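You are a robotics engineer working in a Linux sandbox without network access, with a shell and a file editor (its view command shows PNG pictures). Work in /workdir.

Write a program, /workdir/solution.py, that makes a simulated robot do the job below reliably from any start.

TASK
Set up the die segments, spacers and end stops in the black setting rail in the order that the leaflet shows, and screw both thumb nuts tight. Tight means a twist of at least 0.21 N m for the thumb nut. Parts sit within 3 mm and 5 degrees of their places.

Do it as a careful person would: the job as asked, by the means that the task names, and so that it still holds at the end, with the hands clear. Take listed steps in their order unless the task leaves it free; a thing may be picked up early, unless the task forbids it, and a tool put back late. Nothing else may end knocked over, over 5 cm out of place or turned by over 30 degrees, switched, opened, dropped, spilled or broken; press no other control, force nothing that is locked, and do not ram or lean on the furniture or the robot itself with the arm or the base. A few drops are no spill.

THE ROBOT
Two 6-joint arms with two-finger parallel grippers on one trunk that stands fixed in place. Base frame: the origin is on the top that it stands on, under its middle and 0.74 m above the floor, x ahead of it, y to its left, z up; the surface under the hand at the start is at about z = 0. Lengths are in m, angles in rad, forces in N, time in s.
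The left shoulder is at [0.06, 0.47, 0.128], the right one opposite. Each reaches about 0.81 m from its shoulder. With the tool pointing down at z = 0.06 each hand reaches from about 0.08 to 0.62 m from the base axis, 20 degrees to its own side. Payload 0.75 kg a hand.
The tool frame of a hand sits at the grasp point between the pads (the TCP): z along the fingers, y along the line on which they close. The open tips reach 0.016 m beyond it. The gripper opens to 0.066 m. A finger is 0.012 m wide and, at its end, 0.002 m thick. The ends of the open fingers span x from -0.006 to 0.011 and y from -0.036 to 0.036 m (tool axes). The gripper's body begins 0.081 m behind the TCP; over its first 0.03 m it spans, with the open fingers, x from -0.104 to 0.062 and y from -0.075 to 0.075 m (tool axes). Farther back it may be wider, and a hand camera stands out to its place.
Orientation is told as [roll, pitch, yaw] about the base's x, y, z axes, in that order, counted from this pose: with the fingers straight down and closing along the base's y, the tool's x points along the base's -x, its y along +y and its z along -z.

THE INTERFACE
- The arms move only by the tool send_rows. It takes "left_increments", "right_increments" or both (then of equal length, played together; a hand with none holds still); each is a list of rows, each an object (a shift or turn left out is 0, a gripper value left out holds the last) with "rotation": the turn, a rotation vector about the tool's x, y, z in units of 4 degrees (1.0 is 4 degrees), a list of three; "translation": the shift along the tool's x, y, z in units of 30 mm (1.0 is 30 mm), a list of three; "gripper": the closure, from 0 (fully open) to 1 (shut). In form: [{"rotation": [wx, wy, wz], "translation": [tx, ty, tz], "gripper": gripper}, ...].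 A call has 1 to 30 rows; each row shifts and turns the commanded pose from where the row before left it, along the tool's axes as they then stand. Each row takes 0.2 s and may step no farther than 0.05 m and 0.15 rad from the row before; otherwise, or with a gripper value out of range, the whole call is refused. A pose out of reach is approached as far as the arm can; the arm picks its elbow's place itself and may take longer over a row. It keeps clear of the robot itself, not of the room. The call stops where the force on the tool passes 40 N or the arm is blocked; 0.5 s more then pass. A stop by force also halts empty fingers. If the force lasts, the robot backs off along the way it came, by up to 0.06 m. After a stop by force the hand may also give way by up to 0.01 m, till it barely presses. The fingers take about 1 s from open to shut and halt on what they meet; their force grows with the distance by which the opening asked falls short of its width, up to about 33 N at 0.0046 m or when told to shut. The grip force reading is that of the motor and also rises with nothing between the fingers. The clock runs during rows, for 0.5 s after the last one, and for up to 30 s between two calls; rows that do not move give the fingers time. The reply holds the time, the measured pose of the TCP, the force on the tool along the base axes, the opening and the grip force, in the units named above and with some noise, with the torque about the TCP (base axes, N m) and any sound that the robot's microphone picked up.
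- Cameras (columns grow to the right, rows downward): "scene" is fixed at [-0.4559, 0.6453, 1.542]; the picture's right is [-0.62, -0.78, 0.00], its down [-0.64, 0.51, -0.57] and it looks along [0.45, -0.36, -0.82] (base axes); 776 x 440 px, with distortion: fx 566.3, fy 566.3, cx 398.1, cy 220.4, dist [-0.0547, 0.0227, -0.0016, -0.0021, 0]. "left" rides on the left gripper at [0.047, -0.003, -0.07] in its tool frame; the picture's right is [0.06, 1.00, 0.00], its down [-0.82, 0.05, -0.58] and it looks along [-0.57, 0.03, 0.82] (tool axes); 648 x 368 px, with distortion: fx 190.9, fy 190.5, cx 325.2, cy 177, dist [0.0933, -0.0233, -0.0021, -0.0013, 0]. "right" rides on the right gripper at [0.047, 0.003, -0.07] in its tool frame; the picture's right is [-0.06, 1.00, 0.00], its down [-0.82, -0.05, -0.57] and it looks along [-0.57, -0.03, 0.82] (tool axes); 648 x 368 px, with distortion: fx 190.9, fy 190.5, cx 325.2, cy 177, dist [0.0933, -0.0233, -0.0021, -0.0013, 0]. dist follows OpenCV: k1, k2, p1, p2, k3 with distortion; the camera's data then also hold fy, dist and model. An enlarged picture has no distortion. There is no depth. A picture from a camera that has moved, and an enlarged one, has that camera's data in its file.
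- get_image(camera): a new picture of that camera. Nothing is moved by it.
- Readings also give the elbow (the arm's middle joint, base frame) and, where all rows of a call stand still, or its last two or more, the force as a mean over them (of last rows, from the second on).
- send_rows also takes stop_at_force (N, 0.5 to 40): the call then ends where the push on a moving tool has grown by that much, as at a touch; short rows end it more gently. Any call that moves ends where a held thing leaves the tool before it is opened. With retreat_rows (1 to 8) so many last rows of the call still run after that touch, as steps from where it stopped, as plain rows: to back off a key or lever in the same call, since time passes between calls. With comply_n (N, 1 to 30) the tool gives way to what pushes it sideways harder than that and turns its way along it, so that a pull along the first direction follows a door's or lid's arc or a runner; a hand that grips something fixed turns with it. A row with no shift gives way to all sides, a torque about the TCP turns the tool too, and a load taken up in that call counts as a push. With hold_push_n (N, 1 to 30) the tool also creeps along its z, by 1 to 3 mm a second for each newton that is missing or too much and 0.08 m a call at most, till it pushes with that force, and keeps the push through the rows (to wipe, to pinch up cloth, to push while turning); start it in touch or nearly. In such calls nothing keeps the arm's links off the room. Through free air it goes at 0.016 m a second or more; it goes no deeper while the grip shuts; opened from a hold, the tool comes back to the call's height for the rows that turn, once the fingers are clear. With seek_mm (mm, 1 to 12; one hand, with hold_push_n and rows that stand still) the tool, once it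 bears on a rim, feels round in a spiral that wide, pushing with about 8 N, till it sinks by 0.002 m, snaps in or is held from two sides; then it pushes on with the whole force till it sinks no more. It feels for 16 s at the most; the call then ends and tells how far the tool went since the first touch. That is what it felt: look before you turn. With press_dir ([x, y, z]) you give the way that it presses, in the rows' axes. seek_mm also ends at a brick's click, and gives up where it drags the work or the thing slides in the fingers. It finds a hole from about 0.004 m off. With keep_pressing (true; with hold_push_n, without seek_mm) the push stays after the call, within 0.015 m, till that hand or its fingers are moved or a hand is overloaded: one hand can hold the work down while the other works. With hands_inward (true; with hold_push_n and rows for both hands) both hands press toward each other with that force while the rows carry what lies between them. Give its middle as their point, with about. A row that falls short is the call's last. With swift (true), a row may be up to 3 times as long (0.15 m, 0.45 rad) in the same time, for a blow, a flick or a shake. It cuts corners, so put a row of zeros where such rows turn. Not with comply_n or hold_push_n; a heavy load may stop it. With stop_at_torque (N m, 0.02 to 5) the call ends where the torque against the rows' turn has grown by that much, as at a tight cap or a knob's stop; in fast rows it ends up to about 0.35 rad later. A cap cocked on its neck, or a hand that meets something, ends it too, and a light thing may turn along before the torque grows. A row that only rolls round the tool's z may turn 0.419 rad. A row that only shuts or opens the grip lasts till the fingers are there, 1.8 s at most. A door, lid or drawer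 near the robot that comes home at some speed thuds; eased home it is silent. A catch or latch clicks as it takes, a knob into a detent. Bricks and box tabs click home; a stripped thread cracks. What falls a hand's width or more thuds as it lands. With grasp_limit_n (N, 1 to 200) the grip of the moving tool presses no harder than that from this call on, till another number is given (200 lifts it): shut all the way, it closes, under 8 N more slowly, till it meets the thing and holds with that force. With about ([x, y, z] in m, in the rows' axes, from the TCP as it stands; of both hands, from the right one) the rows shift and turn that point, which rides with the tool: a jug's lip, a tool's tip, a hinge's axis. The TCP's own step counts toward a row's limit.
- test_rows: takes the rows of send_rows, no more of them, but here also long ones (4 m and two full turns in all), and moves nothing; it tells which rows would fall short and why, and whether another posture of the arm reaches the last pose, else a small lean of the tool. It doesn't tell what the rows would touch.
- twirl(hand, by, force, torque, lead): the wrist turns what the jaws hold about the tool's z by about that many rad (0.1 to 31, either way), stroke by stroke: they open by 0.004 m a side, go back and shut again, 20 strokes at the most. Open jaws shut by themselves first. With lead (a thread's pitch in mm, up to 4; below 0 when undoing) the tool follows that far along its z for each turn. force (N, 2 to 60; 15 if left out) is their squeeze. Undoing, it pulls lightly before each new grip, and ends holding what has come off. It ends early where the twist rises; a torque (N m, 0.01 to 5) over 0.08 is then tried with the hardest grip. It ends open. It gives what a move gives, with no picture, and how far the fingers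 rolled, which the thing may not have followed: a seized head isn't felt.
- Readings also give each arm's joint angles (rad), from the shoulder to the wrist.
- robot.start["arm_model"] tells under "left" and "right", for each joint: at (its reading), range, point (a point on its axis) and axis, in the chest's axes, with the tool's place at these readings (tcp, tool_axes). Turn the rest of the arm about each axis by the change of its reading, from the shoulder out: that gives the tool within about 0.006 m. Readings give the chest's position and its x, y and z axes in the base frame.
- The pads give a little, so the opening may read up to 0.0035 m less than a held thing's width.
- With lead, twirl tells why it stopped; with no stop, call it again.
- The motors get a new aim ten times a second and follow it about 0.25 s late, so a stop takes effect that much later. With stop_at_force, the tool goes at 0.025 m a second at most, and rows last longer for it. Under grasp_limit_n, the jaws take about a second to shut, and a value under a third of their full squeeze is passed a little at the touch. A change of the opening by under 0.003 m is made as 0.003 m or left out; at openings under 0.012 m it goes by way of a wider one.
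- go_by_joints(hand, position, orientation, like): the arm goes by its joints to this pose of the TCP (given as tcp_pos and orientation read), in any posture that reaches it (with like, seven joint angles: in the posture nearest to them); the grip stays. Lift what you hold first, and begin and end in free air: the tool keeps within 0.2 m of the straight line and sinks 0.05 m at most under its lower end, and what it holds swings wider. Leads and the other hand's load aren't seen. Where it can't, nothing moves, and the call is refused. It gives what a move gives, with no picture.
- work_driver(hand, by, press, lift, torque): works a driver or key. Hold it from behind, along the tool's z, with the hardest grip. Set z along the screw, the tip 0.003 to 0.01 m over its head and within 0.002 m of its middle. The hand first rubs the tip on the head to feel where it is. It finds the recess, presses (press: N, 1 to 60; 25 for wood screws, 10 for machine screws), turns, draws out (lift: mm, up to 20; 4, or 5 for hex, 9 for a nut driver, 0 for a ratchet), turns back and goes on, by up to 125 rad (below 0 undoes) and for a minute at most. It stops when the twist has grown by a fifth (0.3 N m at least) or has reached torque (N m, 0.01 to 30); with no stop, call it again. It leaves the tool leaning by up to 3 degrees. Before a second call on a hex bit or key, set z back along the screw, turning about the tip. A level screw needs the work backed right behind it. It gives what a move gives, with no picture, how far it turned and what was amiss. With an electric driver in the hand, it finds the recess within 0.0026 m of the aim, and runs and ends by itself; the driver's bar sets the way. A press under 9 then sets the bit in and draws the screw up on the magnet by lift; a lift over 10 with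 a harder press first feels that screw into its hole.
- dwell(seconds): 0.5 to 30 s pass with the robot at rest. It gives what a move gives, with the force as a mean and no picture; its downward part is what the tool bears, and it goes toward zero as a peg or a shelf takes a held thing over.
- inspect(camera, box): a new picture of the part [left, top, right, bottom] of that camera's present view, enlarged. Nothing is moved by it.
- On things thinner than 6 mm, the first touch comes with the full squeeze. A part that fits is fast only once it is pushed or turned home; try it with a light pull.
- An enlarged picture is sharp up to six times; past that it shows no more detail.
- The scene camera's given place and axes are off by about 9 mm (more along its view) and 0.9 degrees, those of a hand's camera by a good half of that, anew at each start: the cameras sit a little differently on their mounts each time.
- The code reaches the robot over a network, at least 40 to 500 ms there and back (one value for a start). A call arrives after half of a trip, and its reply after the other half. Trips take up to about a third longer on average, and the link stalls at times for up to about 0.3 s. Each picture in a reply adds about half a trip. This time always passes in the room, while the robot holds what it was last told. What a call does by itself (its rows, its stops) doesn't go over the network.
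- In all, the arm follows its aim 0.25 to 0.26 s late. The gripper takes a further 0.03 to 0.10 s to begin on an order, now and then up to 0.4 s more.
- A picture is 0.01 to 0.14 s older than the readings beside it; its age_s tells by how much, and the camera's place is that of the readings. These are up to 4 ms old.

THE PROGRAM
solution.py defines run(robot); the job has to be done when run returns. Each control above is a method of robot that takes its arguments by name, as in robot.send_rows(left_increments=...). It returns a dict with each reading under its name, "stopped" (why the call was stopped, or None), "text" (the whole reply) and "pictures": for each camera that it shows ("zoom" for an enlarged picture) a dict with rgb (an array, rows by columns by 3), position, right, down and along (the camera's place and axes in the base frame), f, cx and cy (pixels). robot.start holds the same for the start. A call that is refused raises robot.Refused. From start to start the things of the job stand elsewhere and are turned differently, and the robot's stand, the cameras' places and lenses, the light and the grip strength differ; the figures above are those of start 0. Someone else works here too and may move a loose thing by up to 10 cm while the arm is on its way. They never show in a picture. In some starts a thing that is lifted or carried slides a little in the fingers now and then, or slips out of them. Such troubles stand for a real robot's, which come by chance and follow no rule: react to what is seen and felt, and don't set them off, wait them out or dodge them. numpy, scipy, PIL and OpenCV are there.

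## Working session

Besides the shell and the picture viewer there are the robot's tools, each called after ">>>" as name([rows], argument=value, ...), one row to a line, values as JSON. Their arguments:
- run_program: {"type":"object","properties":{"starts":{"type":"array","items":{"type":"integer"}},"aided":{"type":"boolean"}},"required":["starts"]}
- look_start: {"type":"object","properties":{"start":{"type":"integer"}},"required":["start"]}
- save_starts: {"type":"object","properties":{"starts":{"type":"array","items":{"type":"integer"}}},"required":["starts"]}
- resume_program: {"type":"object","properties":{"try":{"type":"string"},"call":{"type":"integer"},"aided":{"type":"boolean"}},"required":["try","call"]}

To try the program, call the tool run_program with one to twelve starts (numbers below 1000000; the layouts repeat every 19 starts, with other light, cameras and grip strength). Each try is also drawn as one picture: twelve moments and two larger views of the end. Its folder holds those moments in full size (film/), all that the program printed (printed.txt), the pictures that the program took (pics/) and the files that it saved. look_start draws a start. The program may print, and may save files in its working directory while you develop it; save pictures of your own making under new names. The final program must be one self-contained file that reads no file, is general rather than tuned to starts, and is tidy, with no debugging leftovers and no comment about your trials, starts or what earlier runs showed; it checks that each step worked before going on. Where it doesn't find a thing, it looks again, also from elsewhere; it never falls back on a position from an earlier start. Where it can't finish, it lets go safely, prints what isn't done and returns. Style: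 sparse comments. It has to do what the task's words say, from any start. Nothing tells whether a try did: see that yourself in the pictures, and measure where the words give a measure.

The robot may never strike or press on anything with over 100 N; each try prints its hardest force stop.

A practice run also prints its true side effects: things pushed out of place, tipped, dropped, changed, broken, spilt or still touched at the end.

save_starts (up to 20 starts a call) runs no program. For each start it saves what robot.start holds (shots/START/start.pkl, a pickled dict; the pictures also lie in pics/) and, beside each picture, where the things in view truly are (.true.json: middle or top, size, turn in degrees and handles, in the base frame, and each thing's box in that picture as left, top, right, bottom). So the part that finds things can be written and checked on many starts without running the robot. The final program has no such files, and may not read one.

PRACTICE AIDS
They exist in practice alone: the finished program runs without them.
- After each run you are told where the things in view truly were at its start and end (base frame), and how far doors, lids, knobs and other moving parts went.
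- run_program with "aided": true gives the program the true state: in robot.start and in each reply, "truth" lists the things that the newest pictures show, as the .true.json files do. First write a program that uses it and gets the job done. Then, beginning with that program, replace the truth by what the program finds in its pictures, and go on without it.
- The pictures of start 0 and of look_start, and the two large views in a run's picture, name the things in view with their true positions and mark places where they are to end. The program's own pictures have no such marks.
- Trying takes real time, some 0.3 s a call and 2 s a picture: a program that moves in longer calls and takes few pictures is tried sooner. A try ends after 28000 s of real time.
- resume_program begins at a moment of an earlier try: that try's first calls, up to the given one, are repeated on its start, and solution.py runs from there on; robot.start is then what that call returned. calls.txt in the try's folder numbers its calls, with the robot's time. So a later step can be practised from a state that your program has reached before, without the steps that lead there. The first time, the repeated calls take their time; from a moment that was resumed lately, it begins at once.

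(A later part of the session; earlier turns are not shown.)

>>> run_program(starts=[590,591,592,593,594,595])

```text
start 590: the program ran to its end; ended at 1605 s after 847 calls; force stops 0; side effects: none; picture: runs/081_start590/film.png
truly, at the start (base frame, m): end stop middle [0.267, 0.412, 0.047], turned -90.0 degrees; long yellow die segment middle [0.211, 0.398, 0.031], turned 29.0 degrees; short yellow die segment middle [0.267, 0.349, 0.044], turned -90.0 degrees; middle yellow die segment middle [0.265, 0.496, 0.031], turned 149.0 degrees; spacer block middle [0.222, 0.236, 0.022], turned 170.0 degrees; middle blue die segment middle [0.186, 0.003, 0.031], turned -140.0 degrees; long blue die segment middle [0.166, 0.294, 0.031], turned 131.0 degrees; short blue die segment middle [0.352, 0.371, 0.044], turned -90.0 degrees; spacer block middle [0.197, -0.24, 0.022], turned 53.0 degrees; short green die segment middle [0.268, -0.408, 0.044], turned -90.0 degrees; middle green die segment middle [0.191, -0.422, 0.031], turned -85.0 degrees; long green die segment middle [0.391, -0.194, 0.031], turned -168.0 degrees; end stop middle [0.268, -0.472, 0.047], turned -90.0 degrees; thumb nut middle [0.169, -0.129, 0.009], turned -138.0 degrees; thumb nut middle [0.253, -0.029, 0.009], turned 178.0 degrees; leaflet middle [0.533, -0.034, 0.133], turned -92.0 degrees
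truly, at the end (base frame, m): end stop middle [0.31, 0.13, 0.047], turned 90.0 degrees; long yellow die segment middle [0.31, 0.092, 0.044], turned -90.0 degrees; short yellow die segment middle [0.31, 0.065, 0.044], turned -90.0 degrees; middle yellow die segment middle [0.31, 0.045, 0.044], turned 90.0 degrees; spacer block middle [0.31, 0.022, 0.035], turned 90.0 degrees; middle blue die segment middle [0.31, 0.0, 0.044], turned 90.0 degrees; long blue die segment middle [0.31, -0.036, 0.044], turned 90.0 degrees; short blue die segment middle [0.31, -0.064, 0.044], turned 90.0 degrees; spacer block middle [0.31, -0.081, 0.035], turned 90.0 degrees; short green die segment middle [0.31, -0.099, 0.044], turned -90.0 degrees; middle green die segment middle [0.31, -0.119, 0.044], turned 90.0 degrees; long green die segment middle [0.31, -0.152, 0.044], turned 90.0 degrees; end stop middle [0.268, -0.472, 0.047], turned -90.0 degrees; thumb nut middle [0.169, -0.129, 0.009], turned -138.0 degrees; thumb nut middle [0.31, 0.13, 0.083], turned 95.0 degrees; longest green die segment middle [0.353, -0.46, 0.044], turned -90.0 degrees
The thumb nut holds a twist of 0.39 N m.
Looking again: the right arm: stopped in row 8 (right hand): the held thing left the tool; the commanded pose is now the measured one
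Looking again: the spacer is not where it was
Looking again: the spacer has not been found
Looking again: the spacer has not been found
Looking again: the spacer has not been found
Broken off: no more headway is made
Not done: item 10 of 15, the spacer
Not done: item 14 of 15, the end stop
Not done: item 15 of 15, the thumb nut

start 591: the program ran to its end; ended at 1239 s after 748 calls; force stops 0; side effects: none; picture: runs/081_start591/film.png
truly, at the start (base frame, m): end stop middle [0.318, 0.412, 0.047], turned -90.0 degrees; long yellow die segment middle [0.26, -0.081, 0.031], turned 30.0 degrees; short yellow die segment middle [0.317, 0.349, 0.044], turned -90.0 degrees; middle yellow die segment middle [0.438, 0.485, 0.031], turned -32.0 degrees; spacer block middle [0.21, 0.362, 0.022], turned 103.0 degrees; middle blue die segment middle [0.272, -0.03, 0.031], turned 28.0 degrees; long blue die segment middle [0.233, 0.414, 0.031], turned -36.0 degrees; short blue die segment middle [0.402, 0.371, 0.044], turned -90.0 degrees; spacer block middle [0.455, -0.336, 0.022], turned 92.0 degrees; short green die segment middle [0.317, -0.408, 0.044], turned -90.0 degrees; middle green die segment middle [0.325, -0.55, 0.031], turned 13.0 degrees; long green die segment middle [0.239, -0.53, 0.031], turned 141.0 degrees; end stop middle [0.318, -0.472, 0.047], turned -90.0 degrees; thumb nut middle [0.441, 0.029, 0.009], turned 63.0 degrees; thumb nut middle [0.109, -0.009, 0.009], turned -179.0 degrees; longest yellow die segment middle [0.402, 0.302, 0.044], turned -90.0 degrees
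truly, at the end (base frame, m): end stop middle [0.36, 0.129, 0.047], turned -90.0 degrees; long yellow die segment middle [0.36, 0.09, 0.044], turned 90.0 degrees; short yellow die segment middle [0.36, 0.062, 0.044], turned -90.0 degrees; middle yellow die segment middle [0.36, 0.042, 0.044], turned -90.0 degrees; spacer block middle [0.36, 0.02, 0.035], turned -90.0 degrees; middle blue die segment middle [0.36, -0.003, 0.044], turned 90.0 degrees; long blue die segment middle [0.36, -0.035, 0.044], turned 90.0 degrees; short blue die segment middle [0.36, -0.063, 0.044], turned -90.0 degrees; spacer block middle [0.36, -0.08, 0.035], turned -89.0 degrees; short green die segment middle [0.36, -0.098, 0.044], turned -90.0 degrees; middle green die segment middle [0.36, -0.118, 0.044], turned 90.0 degrees; long green die segment middle [0.36, -0.151, 0.044], turned -90.0 degrees; end stop middle [0.36, -0.19, 0.047], turned 90.0 degrees; thumb nut middle [0.36, 0.13, 0.083], turned -69.0 degrees; thumb nut middle [0.36, -0.19, 0.083], turned -73.0 degrees; longest green die segment middle [0.403, -0.46, 0.044], turned -90.0 degrees
The thumb nut holds a twist of 0.39 N m.
Looking again: the right arm: stopped in row 8 (right hand): the held thing left the tool; the commanded pose is now the measured one
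The thumb nut holds a twist of 0.43 N m.
All parts are in their places and both thumb nuts are tight.

start 592: the program ran to its end; ended at 1040 s after 664 calls; force stops 0; side effects: none; picture: runs/081_start592/film.png
truly, at the start (base frame, m): end stop middle [0.318, 0.412, 0.047], turned -90.0 degrees; long yellow die segment middle [0.463, -0.059, 0.031], turned -14.0 degrees; short yellow die segment middle [0.317, 0.349, 0.044], turned -90.0 degrees; middle yellow die segment middle [0.274, 0.457, 0.031], turned 38.0 degrees; spacer block middle [0.26, 0.337, 0.022], turned 152.0 degrees; middle blue die segment middle [0.217, -0.204, 0.031], turned 37.0 degrees; long blue die segment middle [0.472, 0.048, 0.031], turned 94.0 degrees; short blue die segment middle [0.402, 0.371, 0.044], turned -90.0 degrees; spacer block middle [0.19, -0.337, 0.022], turned 78.0 degrees; short green die segment middle [0.317, -0.408, 0.044], turned -90.0 degrees; middle green die segment middle [0.237, -0.347, 0.031], turned 73.0 degrees; long green die segment middle [0.188, -0.281, 0.031], turned 131.0 degrees; end stop middle [0.318, -0.472, 0.047], turned -90.0 degrees; thumb nut middle [0.5, 0.269, 0.009], turned -153.0 degrees; thumb nut middle [0.223, 0.143, 0.009], turned -1.0 degrees; longest yellow die segment middle [0.402, 0.302, 0.044], turned -90.0 degrees
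truly, at the end (base frame, m): end stop middle [0.36, 0.13, 0.047], turned -90.0 degrees; long yellow die segment middle [0.36, 0.092, 0.044], turned 90.0 degrees; short yellow die segment middle [0.36, 0.064, 0.044], turned -90.0 degrees; middle yellow die segment middle [0.36, 0.044, 0.044], turned -90.0 degrees; spacer block middle [0.36, 0.022, 0.035], turned -90.0 degrees; middle blue die segment middle [0.36, -0.001, 0.044], turned -90.0 degrees; long blue die segment middle [0.36, -0.033, 0.044], turned 90.0 degrees; short blue die segment middle [0.36, -0.062, 0.044], turned 90.0 degrees; spacer block middle [0.36, -0.081, 0.035], turned 90.0 degrees; short green die segment middle [0.36, -0.098, 0.044], turned -90.0 degrees; middle green die segment middle [0.36, -0.118, 0.044], turned 90.0 degrees; long green die segment middle [0.36, -0.151, 0.044], turned 90.0 degrees; end stop middle [0.36, -0.19, 0.047], turned 90.0 degrees; thumb nut middle [0.36, 0.13, 0.083], turned 68.0 degrees; thumb nut middle [0.36, -0.19, 0.083], turned -43.0 degrees; longest green die segment middle [0.403, -0.46, 0.044], turned -90.0 degrees
The thumb nut holds a twist of 0.43 N m.
The thumb nut holds a twist of 0.41 N m.
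All parts are in their places and both thumb nuts are tight.

start 593: the program ran to its end; ended at 962 s after 624 calls; force stops 0; side effects: none; picture: runs/081_start593/film.png
truly, at the start (base frame, m): end stop middle [0.318, 0.412, 0.047], turned -90.0 degrees; long yellow die segment middle [0.41, 0.519, 0.031], turned 28.0 degrees; short yellow die segment middle [0.317, 0.349, 0.044], turned -90.0 degrees; middle yellow die segment middle [0.238, 0.409, 0.031], turned 94.0 degrees; spacer block middle [0.207, 0.173, 0.022], turned 128.0 degrees; middle blue die segment middle [0.413, 0.021, 0.031], turned -82.0 degrees; long blue die segment middle [0.467, 0.488, 0.031], turned 79.0 degrees; short blue die segment middle [0.402, 0.371, 0.044], turned -90.0 degrees; spacer block middle [0.359, -0.349, 0.026], turned 90.0 degrees; short green die segment middle [0.317, -0.408, 0.044], turned -90.0 degrees; middle green die segment middle [0.435, -0.168, 0.031], turned -166.0 degrees; long green die segment middle [0.237, -0.217, 0.031], turned 21.0 degrees; end stop middle [0.318, -0.472, 0.047], turned -90.0 degrees; thumb nut middle [0.29, -0.051, 0.009], turned 55.0 degrees; thumb nut middle [0.509, -0.4, 0.009], turned 13.0 degrees; longest yellow die segment middle [0.402, 0.302, 0.044], turned -90.0 degrees
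truly, at the end (base frame, m): end stop middle [0.36, 0.129, 0.047], turned -90.0 degrees; long yellow die segment middle [0.36, 0.091, 0.044], turned -90.0 degrees; short yellow die segment middle [0.36, 0.063, 0.044], turned -90.0 degrees; middle yellow die segment middle [0.36, 0.043, 0.044], turned 90.0 degrees; spacer block middle [0.36, 0.021, 0.035], turned 90.0 degrees; middle blue die segment middle [0.36, -0.003, 0.044], turned -90.0 degrees; long blue die segment middle [0.36, -0.035, 0.044], turned -90.0 degrees; short blue die segment middle [0.36, -0.063, 0.044], turned -90.0 degrees; spacer block middle [0.36, -0.08, 0.035], turned 91.0 degrees; short green die segment middle [0.36, -0.098, 0.044], turned -90.0 degrees; middle green die segment middle [0.36, -0.119, 0.044], turned 90.0 degrees; long green die segment middle [0.36, -0.152, 0.044], turned -90.0 degrees; end stop middle [0.36, -0.191, 0.047], turned -90.0 degrees; thumb nut middle [0.36, 0.13, 0.083], turned -22.0 degrees; thumb nut middle [0.36, -0.19, 0.083], turned 115.0 degrees; longest green die segment middle [0.403, -0.46, 0.044], turned -90.0 degrees
The thumb nut holds a twist of 0.40 N m.
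Looking again: the spacer is not where it was
The thumb nut holds a twist of 0.39 N m.
All parts are in their places and both thumb nuts are tight.

start 594: the program ran to its end; ended at 1058 s after 719 calls; force stops 0; side effects: none; picture: runs/081_start594/film.png
truly, at the start (base frame, m): end stop middle [0.317, 0.412, 0.047], turned -90.0 degrees; long yellow die segment middle [0.177, -0.002, 0.031], turned 145.0 degrees; short yellow die segment middle [0.317, 0.349, 0.044], turned -90.0 degrees; middle yellow die segment middle [0.228, 0.348, 0.031], turned 12.0 degrees; spacer block middle [0.27, 0.315, 0.022], turned 167.0 degrees; middle blue die segment middle [0.438, -0.062, 0.031], turned -95.0 degrees; long blue die segment middle [0.176, 0.113, 0.031], turned -133.0 degrees; short blue die segment middle [0.402, 0.371, 0.044], turned -90.0 degrees; spacer block middle [0.245, -0.372, 0.022], turned -30.0 degrees; short green die segment middle [0.318, -0.408, 0.044], turned -90.0 degrees; middle green die segment middle [0.266, -0.277, 0.031], turned 130.0 degrees; long green die segment middle [0.453, 0.009, 0.031], turned 29.0 degrees; end stop middle [0.318, -0.472, 0.047], turned -90.0 degrees; thumb nut middle [0.3, -0.08, 0.009], turned 75.0 degrees; thumb nut middle [0.276, -0.149, 0.009], turned 146.0 degrees; longest yellow die segment middle [0.402, 0.302, 0.044], turned -90.0 degrees
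truly, at the end (base frame, m): end stop middle [0.36, 0.13, 0.047], turned -90.0 degrees; long yellow die segment middle [0.36, 0.091, 0.044], turned 90.0 degrees; short yellow die segment middle [0.36, 0.064, 0.044], turned 90.0 degrees; middle yellow die segment middle [0.36, 0.044, 0.044], turned -90.0 degrees; spacer block middle [0.36, 0.021, 0.035], turned 90.0 degrees; middle blue die segment middle [0.36, -0.003, 0.044], turned -90.0 degrees; long blue die segment middle [0.36, -0.035, 0.044], turned -90.0 degrees; short blue die segment middle [0.36, -0.063, 0.044], turned -90.0 degrees; spacer block middle [0.36, -0.081, 0.035], turned 90.0 degrees; short green die segment middle [0.36, -0.098, 0.044], turned -90.0 degrees; middle green die segment middle [0.36, -0.118, 0.044], turned 90.0 degrees; long green die segment middle [0.36, -0.151, 0.044], turned 90.0 degrees; end stop middle [0.36, -0.19, 0.047], turned 90.0 degrees; thumb nut middle [0.36, 0.13, 0.083], turned 32.0 degrees; thumb nut middle [0.36, -0.19, 0.083], turned 154.0 degrees; longest green die segment middle [0.403, -0.46, 0.044], turned -90.0 degrees
Looking again: the thumb nut is not where it was
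The thumb nut holds a twist of 0.44 N m.
The thumb nut holds a twist of 0.35 N m.
All parts are in their places and both thumb nuts are tight.

start 595: the program ran to its end; ended at 1100 s after 729 calls; force stops 0; side effects: none; picture: runs/081_start595/film.png
truly, at the start (base frame, m): end stop middle [0.318, 0.512, 0.047], turned -90.0 degrees; long yellow die segment middle [0.266, 0.001, 0.031], turned -26.0 degrees; short yellow die segment middle [0.317, 0.449, 0.044], turned -90.0 degrees; middle yellow die segment middle [0.279, 0.105, 0.031], turned 35.0 degrees; spacer block middle [0.321, 0.215, 0.022], turned -89.0 degrees; middle blue die segment middle [0.437, -0.09, 0.031], turned 134.0 degrees; long blue die segment middle [0.473, 0.314, 0.031], turned -56.0 degrees; short blue die segment middle [0.402, 0.471, 0.044], turned -90.0 degrees; spacer block middle [0.474, 0.015, 0.022], turned -33.0 degrees; short green die segment middle [0.317, -0.308, 0.044], turned -90.0 degrees; middle green die segment middle [0.198, -0.103, 0.031], turned 22.0 degrees; long green die segment middle [0.257, -0.332, 0.031], turned 149.0 degrees; end stop middle [0.318, -0.372, 0.047], turned -90.0 degrees; thumb nut middle [0.196, 0.115, 0.009], turned -92.0 degrees; thumb nut middle [0.434, 0.116, 0.009], turned -101.0 degrees; longest blue die segment middle [0.403, -0.237, 0.044], turned -90.0 degrees
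truly, at the end (base frame, m): end stop middle [0.36, 0.229, 0.047], turned 90.0 degrees; long yellow die segment middle [0.36, 0.191, 0.044], turned -90.0 degrees; short yellow die segment middle [0.36, 0.163, 0.044], turned -90.0 degrees; middle yellow die segment middle [0.36, 0.143, 0.044], turned -90.0 degrees; spacer block middle [0.36, 0.02, 0.035], turned -90.0 degrees; middle blue die segment middle [0.36, 0.097, 0.044], turned 90.0 degrees; long blue die segment middle [0.36, 0.065, 0.044], turned -90.0 degrees; short blue die segment middle [0.36, 0.037, 0.044], turned -90.0 degrees; spacer block middle [0.36, 0.12, 0.035], turned 90.0 degrees; short green die segment middle [0.36, 0.002, 0.044], turned 90.0 degrees; middle green die segment middle [0.36, -0.018, 0.044], turned 90.0 degrees; long green die segment middle [0.36, -0.051, 0.044], turned 90.0 degrees; end stop middle [0.36, -0.089, 0.047], turned -90.0 degrees; thumb nut middle [0.36, -0.09, 0.083], turned 34.0 degrees; thumb nut middle [0.36, 0.23, 0.083], turned 126.0 degrees; longest yellow die segment middle [0.402, 0.402, 0.044], turned -90.0 degrees
The thumb nut holds a twist of 0.39 N m.
Looking again: the left arm: stopped in row 6 (left hand): the held thing left the tool; the commanded pose is now the measured one
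The thumb nut holds a twist of 0.38 N m.
All parts are in their places and both thumb nuts are tight.
```

```bash
cd /workdir; grep -n "inspect\|get_image" runs/081_start590/calls.txt | tail -150 | awk '{print $1,$2,$3,$4,$5,$6,$7,$8,$9,$10,$11}' | head -60; ls runs/081_start590/pics/*.png | tail -140 | head -50 | xargs -n1 basename | tr '\n' ' '
```

```text
544:544 926.5 s get_image       
547:547 929.6 s inspect       
555:555 939.6 s inspect       
559:559 950.2 s get_image       
560:560 950.7 s inspect       
562:562 953.7 s get_image       
563:563 954.2 s inspect       
565:565 957.4 s get_image       
566:566 957.9 s inspect       
569:569 967.2 s get_image       
570:570 967.8 s inspect       
572:572 973.2 s get_image       
575:575 976.3 s inspect       
584:584 987.3 s inspect       
587:587 991.5 s get_image       
590:590 994.8 s inspect       
593:593 998.9 s get_image       
594:594 999.3 s inspect       
596:596 1004.9 s get_image       
597:597 1005.3 s inspect       
600:600 1014.9 s get_image       
601:601 1015.3 s inspect       
605:605 1030.0 s get_image       
606:606 1030.5 s inspect       
608:608 1034.4 s get_image       
609:609 1034.8 s inspect       
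611:611 1041.8 s get_image       
612:612 1042.2 s inspect       
615:615 1050.5 s get_image       
617:617 1054.7 s get_image       
619:619 1058.4 s get_image       
621:621 1061.7 s get_image       
623:623 1068.5 s get_image       
625:625 1071.4 s get_image       
627:627 1074.1 s get_image       
629:629 1078.6 s get_image       
631:631 1081.6 s get_image       
633:633 1086.3 s get_image       
636:636 1093.3 s get_image       
638:638 1097.4 s get_image       
640:640 1101.2 s get_image       
642:642 1104.5 s get_image       
644:644 1111.2 s get_image       
646:646 1114.2 s get_image       
648:648 1116.9 s get_image       
650:650 1121.4 s get_image       
652:652 1124.3 s get_image       
654:654 1129.3 s get_image       
657:657 1144.6 s get_image       
658:658 1145.0 s inspect       
660:660 1148.9 s get_image       
661:661 1149.4 s inspect       
663:663 1155.0 s get_image       
664:664 1155.4 s inspect       
667:667 1172.2 s get_image       
668:668 1172.7 s inspect       
670:670 1177.6 s get_image       
671:671 1178.0 s inspect       
674:674 1187.5 s get_image       
675:675 1188.0 s inspect       
620_zoom.png 622_right.png 625_zoom.png 634_zoom.png 638_right.png 641_zoom.png 644_right.png 645_zoom.png 647_right.png 648_zoom.png 651_right.png 652_zoom.png 656_left.png 657_zoom.png 659_left.png 660_zoom.png 663_left.png 664_zoom.png 667_left.png 669_left.png 671_left.png 673_left.png 675_left.png 677_left.png 679_left.png 681_left.png 683_left.png 685_left.png 688_right.png 691_right.png 693_right.png 695_right.png 697_right.png 699_right.png 701_right.png 703_right.png 705_right.png 707_right.png 710_left.png 711_zoom.png 713_left.png 714_zoom.png 716_left.png 718_zoom.png 721_right.png 722_zoom.png 724_right.png 725_zoom.png 728_right.png 729_zoom.png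 
```

```bash
cd /workdir; cat w/src/i_bench.py; cat w/dev.py
```

```text
# ---------------------------------------------------------------- keeping track of the table

def above(arm, tool):
    """A pose over the given one in which the hand and its load clear everything on the table."""
    points = hand_cloud(FULL_OPENING)
    if arm.held:
        points = np.r_[points, at(arm.held.T, arm.held.shape.cloud)]
    for _ in range(2):
        tool = arm.eased(pose(max(CARRY_HEIGHT - at(tool, points)[:, 2].min(), 0) * EZ) @ tool)
    return tool


class Bench:
    """What stands where, and the arms' ways round it."""

    def __init__(self, robot, wanted):
        self.arms = left, right = Arm(robot, "left"), Arm(robot, "right")
        left.other, right.other = right, left
        self.wanted, self.fixed, self.parts, self.strangers = wanted, [], [], []

    def explore(self):
        """Calibrates both arms and finds out what is on the table."""
        left, right = self.arms
        right.swing(station(right, 340, *PARK))
        seen = {arm: calibrate(arm) for arm in self.arms}
        for arm, views in seen.items():
            for view in views:
                arm.register(view)
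        views = seen[left] + seen[right]
        post = Body(POST, pose((left.cal.base @ inv(left.shoulder))[:3, 3] * (1, 1, 0)))
        self.fixed = [RAIL, *RACKS, find_leaflet(views), post, left.at_base(PEDESTAL), right.at_base(PEDESTAL)]
        self.search(views)

    def known(self, but=None):
        return [body for body in self.fixed + self.parts if body is not but]

    def obstacles(self, but=None):
        strangers = [Body(STRANGER, pose(middle * (1, 1, 0))) for middle, mass in self.strangers
                     if mass > 200 and not (but and but.distance(middle[None]) < 8)]
        return self.known(but) + strangers + [arm.at_base(KEEP_OUT) for arm in self.arms]

    def missing(self):
        return list(self.wanted - Counter(part.shape for part in self.parts))

    def nearest_arm(self, part):
        return min(self.arms, key=lambda arm: norm(arm.base - part.middle))

    def rise(self, arm):
        tool = arm.tool
        top = above(arm, tool)
        height = top[2, 3] - tool[2, 3]
        if height > 8:
            arm.glide(backed_off(tool, min(height, 30)), top, pace=20)

    def park(self, arm):
        if np.abs(arm.q - arm.park).max() > 0.1:
            self.travel(arm, arm.cal.tool(arm.park), alone=False)

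    def travel(self, arm, tool, alone=True):
        if alone:
            self.park(arm.other)
        self.rise(arm)
        goal, obstacles = arm.cal.joints(tool), self.obstacles() + arm.other.bodies()
        points = hand_cloud(FULL_OPENING)
        if arm.held:
            points = np.r_[points, at(arm.held.T, arm.held.shape.cloud)]

        def worth(detour):
            tools = np.array([arm.cal.tool(q) for q in arc(arm.q, goal, 30, detour)])
            gaps = clearances(placed(tools, points), obstacles).min(1)
            return -(np.maximum(18 - gaps, 0) ** 2).sum() - 0.1 * norm(detour)

        detours = ((0, 0, 0), (-50, 0, 20), (-110, 0, 50), (-170, 0, 110), (70, 0, 30))
        arm.swing(goal, max(detours, key=worth))

    def viewpoints(self, arm, point):
        """Costs, tool poses and directions from which the arm can look at a point."""
        camera = arm.cal.camera_in_tool[:3, 3]
        ray = unit((8, 0, 16) - camera)
        tools, directions = [], []
        for heading, slope, yaw in lattice(np.arange(0, 360, 30), [48, 68], np.arange(0, 360, 30)) * DEG:
            direction, R = turn(y=-slope, z=heading)[:, 0], turn(z=yaw) @ DOWN
            R = rot(unit(np.cross(direction, R @ ray)) * np.arccos(-direction @ R @ ray)) @ R
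            tools.append(pose(point + 235 * direction - R @ camera, R))
            directions.append(direction)
        tools = np.array(tools)
        points = placed(tools, hand_cloud(FULL_OPENING))
        safe = (clearances(points, self.obstacles() + arm.other.bodies()) > 22).all(1) & (points[..., 2] > 105).all(1)
        cost = np.where(safe, arm.strain(tools) + np.arccos(np.clip(-tools[:, 2, 2], -1, 1)), np.inf)
        for body in self.fixed[3:]:
            cost[body.hides(point + 10 * EZ, point + 235 * np.array(directions))] += 3
        return cost, tools, np.array(directions)

    def look_round(self, point, count=3):
        """Wide and enlarged views of a point from several sides."""
        options = {arm: self.viewpoints(arm, point) for arm in self.arms}
        arm = max(self.arms, key=lambda arm: (options[arm][0] < 2.5).sum())
        cost, tools, directions = options[arm]
        views = []
        while len(views) < 2 * count and np.isfinite(cost.min()):
            best = (cost + 0.2 * norm(rotvec(tools @ inv(arm.tool)))).argmin()
            self.travel(arm, tools[best])
            views += [arm.photo(), arm.photo(point, 55)]
            likeness = directions @ directions[best]
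            cost = np.where(likeness > np.cos(22 * DEG), np.inf, cost + 4 * np.maximum(likeness - 0.6, 0))
        return views

    def survey(self):
        views = []
        for arm in self.arms:
            self.park(arm.other)
            self.park(arm)
            for place in SURVEY[::-1]:
                self.travel(arm, arm.cal.tool(station(arm, (arm.shoulder @ inv(arm.cal.base))[0, 3], *place)))
                views.append(arm.photo())
        return views

    def vanished(self, views):
        """Forgets the parts in whose place the views show bare table, and gives them."""
        tables = [(view, paints(view.rgb, view.table)["table"]) for view in views if view.valid is not None]
        gone = []
        for part in self.parts:
            core = part.middle + 0.5 * (at(part.T, part.shape.cloud[::4]) - part.middle)
            shares = [look_up(table, view.project(core[view.sees(core)])).sum() / len(core)
                      for view, table in tables if norm(part.middle - view.eye) < 450]
            if max(shares, default=0) > 0.6:
                gone.append(part)
                log('  vanished', part.shape.name, part.middle, shares)  #D
        self.parts = [part for part in self.parts if part not in gone]
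        return gone

    def admit(self, part):
        alike = [other for other in self.parts if other.shape is part.shape]
        if len(alike) >= max(self.wanted[part.shape], 1):
            self.parts.remove(min(alike, key=lambda other: norm(other.middle - part.middle)))
        self.parts.append(part)

    def take_stock(self, views):
        """Identifies what the views show beyond the known things; notes the rest as strangers."""
        self.vanished(views)
        wide = [view for view in views if view.valid is not None]
        for least in (150, 30):
            cells, weights = find_lumps(wide, self.known(), self.arms[0].base[1] - 40)
            self.strangers = []
            while len(cells) and (lump := densest(cells, weights))[1] > least:
                matters = self.missing() or lump[1] > 150
                part = identify(lump[0], views, self.known(), PARTS, RESTING) if matters else None
                left = norm(cells[:, :2] - lump[0][:2]) > (8 if part else 25)
                if part:
                    self.admit(part)
                    left &= part.distance(cells) > 12
                else:
                    self.strangers.append(lump)
                cells, weights = cells[left], weights[left]
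        log('  stock', len(self.parts), 'missing', [shape.name for shape in self.missing()], 'strangers', self.strangers)  #D

    def search(self, views, sides=3):
        """Takes stock, and looks more closely at strangers while a part is missing."""
        examined = []
        self.take_stock(views)
        while self.missing() and len(examined) < 5:
            fresh = [middle for middle, _ in self.strangers if all(norm(middle - old) > 15 for old in examined)]
            if not fresh:
                break
            examined.append(fresh[0])
            views = views + self.look_round(fresh[0], sides)
            self.take_stock(views)
            for middle, _ in self.strangers:
                if self.missing() and norm(middle - fresh[0]) < 45:
                    part = identify(middle, views, self.known(), self.missing(), LEANING)
                    if part:
                        self.admit(part)
                        self.take_stock(views)
                        break


# ================================================================ development only
import pickle, time, traceback, os
np.set_printoptions(suppress=True,linewidth=200,precision=1,legacy='1.25')
DEV=dict(n=0,t=0.,f=None,t0=time.time(),on=False)
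def log(*a):
    s=f"{DEV['n']:4} {DEV['t']:5.0f} "+' '.join(f'{x:.2f}' if isinstance(x,float) else ' '.join(str(x).split()).replace('[ ','[').replace(' ]',']') if not isinstance(x,str) else x for x in a)
    if DEV['on']:
        with open('log.txt','a') as f: f.write(s+'\n')
    else: print(s)
class _P(pickle.Pickler):
    def persistent_id(s,o):
        if isinstance(o,Shape):
            if o.name=='fingers': return ('f',float(np.round(2*(o.corners[0][0,1]+.15),3)))
            return ('s',_shapes().index(o))
        if o is DEV.get('robot',s): return ('r',)
        if isinstance(o,type) and globals().get(o.__name__) is o and o.__module__==Shape.__module__: return ('c',o.__name__)
class _U(pickle.Unpickler):
    def persistent_load(s,p):
        return {'f':lambda:make_fingers(p[1]),'s':lambda:_shapes()[p[1]],'r':lambda:DEV.get('robot'),'c':lambda:globals()[p[1]]}[p[0]]()
def _shapes(): return PARTS+[RAIL.shape,RACKS[0].shape,RACKS[1].shape,LEAFLET,POST,PEDESTAL,STRANGER,UPPER_LINK,LOWER_LINK,PALM,FIXTURE]
def dump(o,f):
    with open(f,'wb') as h: _P(h).dump(o)
def undump(f): return _U(open(f,'rb')).load()
def log_call(arm,control,args,r):
    DEV['n']+=1; DEV['t']=r.get('time',DEV['t'])
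    if r.get('stopped') or 'out of reach' in r['text']: log('  STOP',control,r['stopped'],r['text'][:200].replace('\n',' | '))
    for l in r['text'].split('\n'):
        if 'sound' in l.lower() or 'heard' in l.lower(): log('  SOUND',l)
    if r.get('truth'): DEV['truth']=r['truth']
    with open('calls.log','a') as f: f.write(f"{DEV['n']} {DEV['t']} {arm.side} {control} {np.round(arm.tool[:3,3],2).tolist()} q {np.round(arm.q,4).tolist()} c {np.round(unchain(inv(arm.shoulder)@arm.command),4).tolist()} w {arm.opening:.1f} {r.get(arm.side+'_gripper_force')} F {arm.force.tolist()}\n")
def log_view(arm,v):
    v.n=DEV['n']; DEV['W']=arm.cal.base@inv(arm.shoulder); d=dict(v.__dict__); d['rgb']=cv2.imencode('.jpg',v.rgb,[cv2.IMWRITE_JPEG_QUALITY,99,cv2.IMWRITE_JPEG_SAMPLING_FACTOR,cv2.IMWRITE_JPEG_SAMPLING_FACTOR_444])[1]
    d['valid']=None if v.valid is None else np.packbits(v.valid); d['tool']=arm.cal.tool(v.q); d['held']=arm.held; d['side']=arm.side
    dump(d,f'v{v.n:04}.pk')
def load_view(f):
    v=View.__new__(View); v.__dict__=undump(f); v.rgb=cv2.imdecode(v.rgb,1)
    if v.valid is not None: v.valid=np.unpackbits(v.valid).reshape(v.rgb.shape[:2]).astype(bool)
    return v
def overlay(v,bodies,others=(),gamma=.65):
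    im=(255*(v.rgb[...,::-1]/255.)**gamma).astype(np.uint8).copy()
    for b,col in zip(bodies,((0,255,255),(255,0,255),(255,255,0))):
        for u in edge_points(v,b,others,5)[1]: cv2.circle(im,(int(round(u[0])),int(round(u[1]))),int(v.valid is None and b is bodies[0]),col,-1)
    return im[::-1,::-1]
def log_fit(kind,fit,guess,views,others,tool=np.eye(4)):
    R=tool[:3,:3]
    log('   ',kind,fit.shape.name[:9],'n',fit.count,'sup',float(fit.support),'moved',(fit.middle-guess.middle)@R,rotvec(fit.T@inv(guess.T))@R/DEG,'at',fit.middle)
    if DEV['on']:
        cv2.imwrite(f'o{views[0].n:04}_{kind}.jpg',overlay(views[0],[fit],others))
        dump(dict(fit=Body(fit.shape,fit.T),guess=Body(guess.shape,guess.T),others=[Body(b.shape,b.T) for b in others],views=[v.n for v in views]),f'f{views[0].n:04}_{kind}.pk')
def log_identify(m,views,best,leaning):
    if best is None: return log('    identify none',m,leaning)
    riv=max([g.merit for g in best.fits if g.shape is not best.shape or norm(g.middle-best.middle)>3],default=0); del best.fits
    log('    identify',best.shape.name[:9],best.middle,'up',best.T[:3,2],'sup',float(best.support),'paint',float(best.paint),'merit',int(best.merit),'rival',float(riv/best.merit),leaning)
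def log_rail(job,arm):
    v=arm.photo(); o=job.parts+[Body(arm.held.shape,arm.tool@arm.held.T,1)]; p=(arm.tool@arm.held.T)[:3,3]
    f=Fit(RAIL.shape,np.eye(4),[v],o,[2]*3+[.01]*3,(3,1.5,.8),p)
    log('    rail n',f.count,'sup',float(f.support),at(f.T,p)-p,rotvec(f.T)/DEG); cv2.imwrite(f'o{v.n:04}_rail.jpg',overlay(v,[f],o))
def checkpoint(job):
    DEV['steps']=DEV.get('steps',0)+1
    if DEV['steps']>STEPS: raise Failed('steps')
    dump(job,f"c{DEV['n']:04}.pk"); log('CHECKPOINT real',int(time.time()-DEV['t0']),'cpu',int(time.process_time()))
def run(robot):
    DEV.update(robot=robot,on=True); cv2.setNumThreads(1)
    try:
        if RESUME:
            job=undump(RESUME); DEV['n']=int(RESUME[-7:-3])
            for a in job.arms:
                a.note(robot.start)
                if norm(apart(a.read,a.command)[:3])>25 or norm(apart(a.read,a.command)[3:])>.1: a.command=a.read
        else:
            job=Job(robot); succeeds(job.explore,3)
        succeeds(job.work,1); succeeds(job.wind_up,3)
        log('END', [place.shape.name for place in job.unfinished()])
    except Exception:
        log(traceback.format_exc())
    print('\n'*3000)
```

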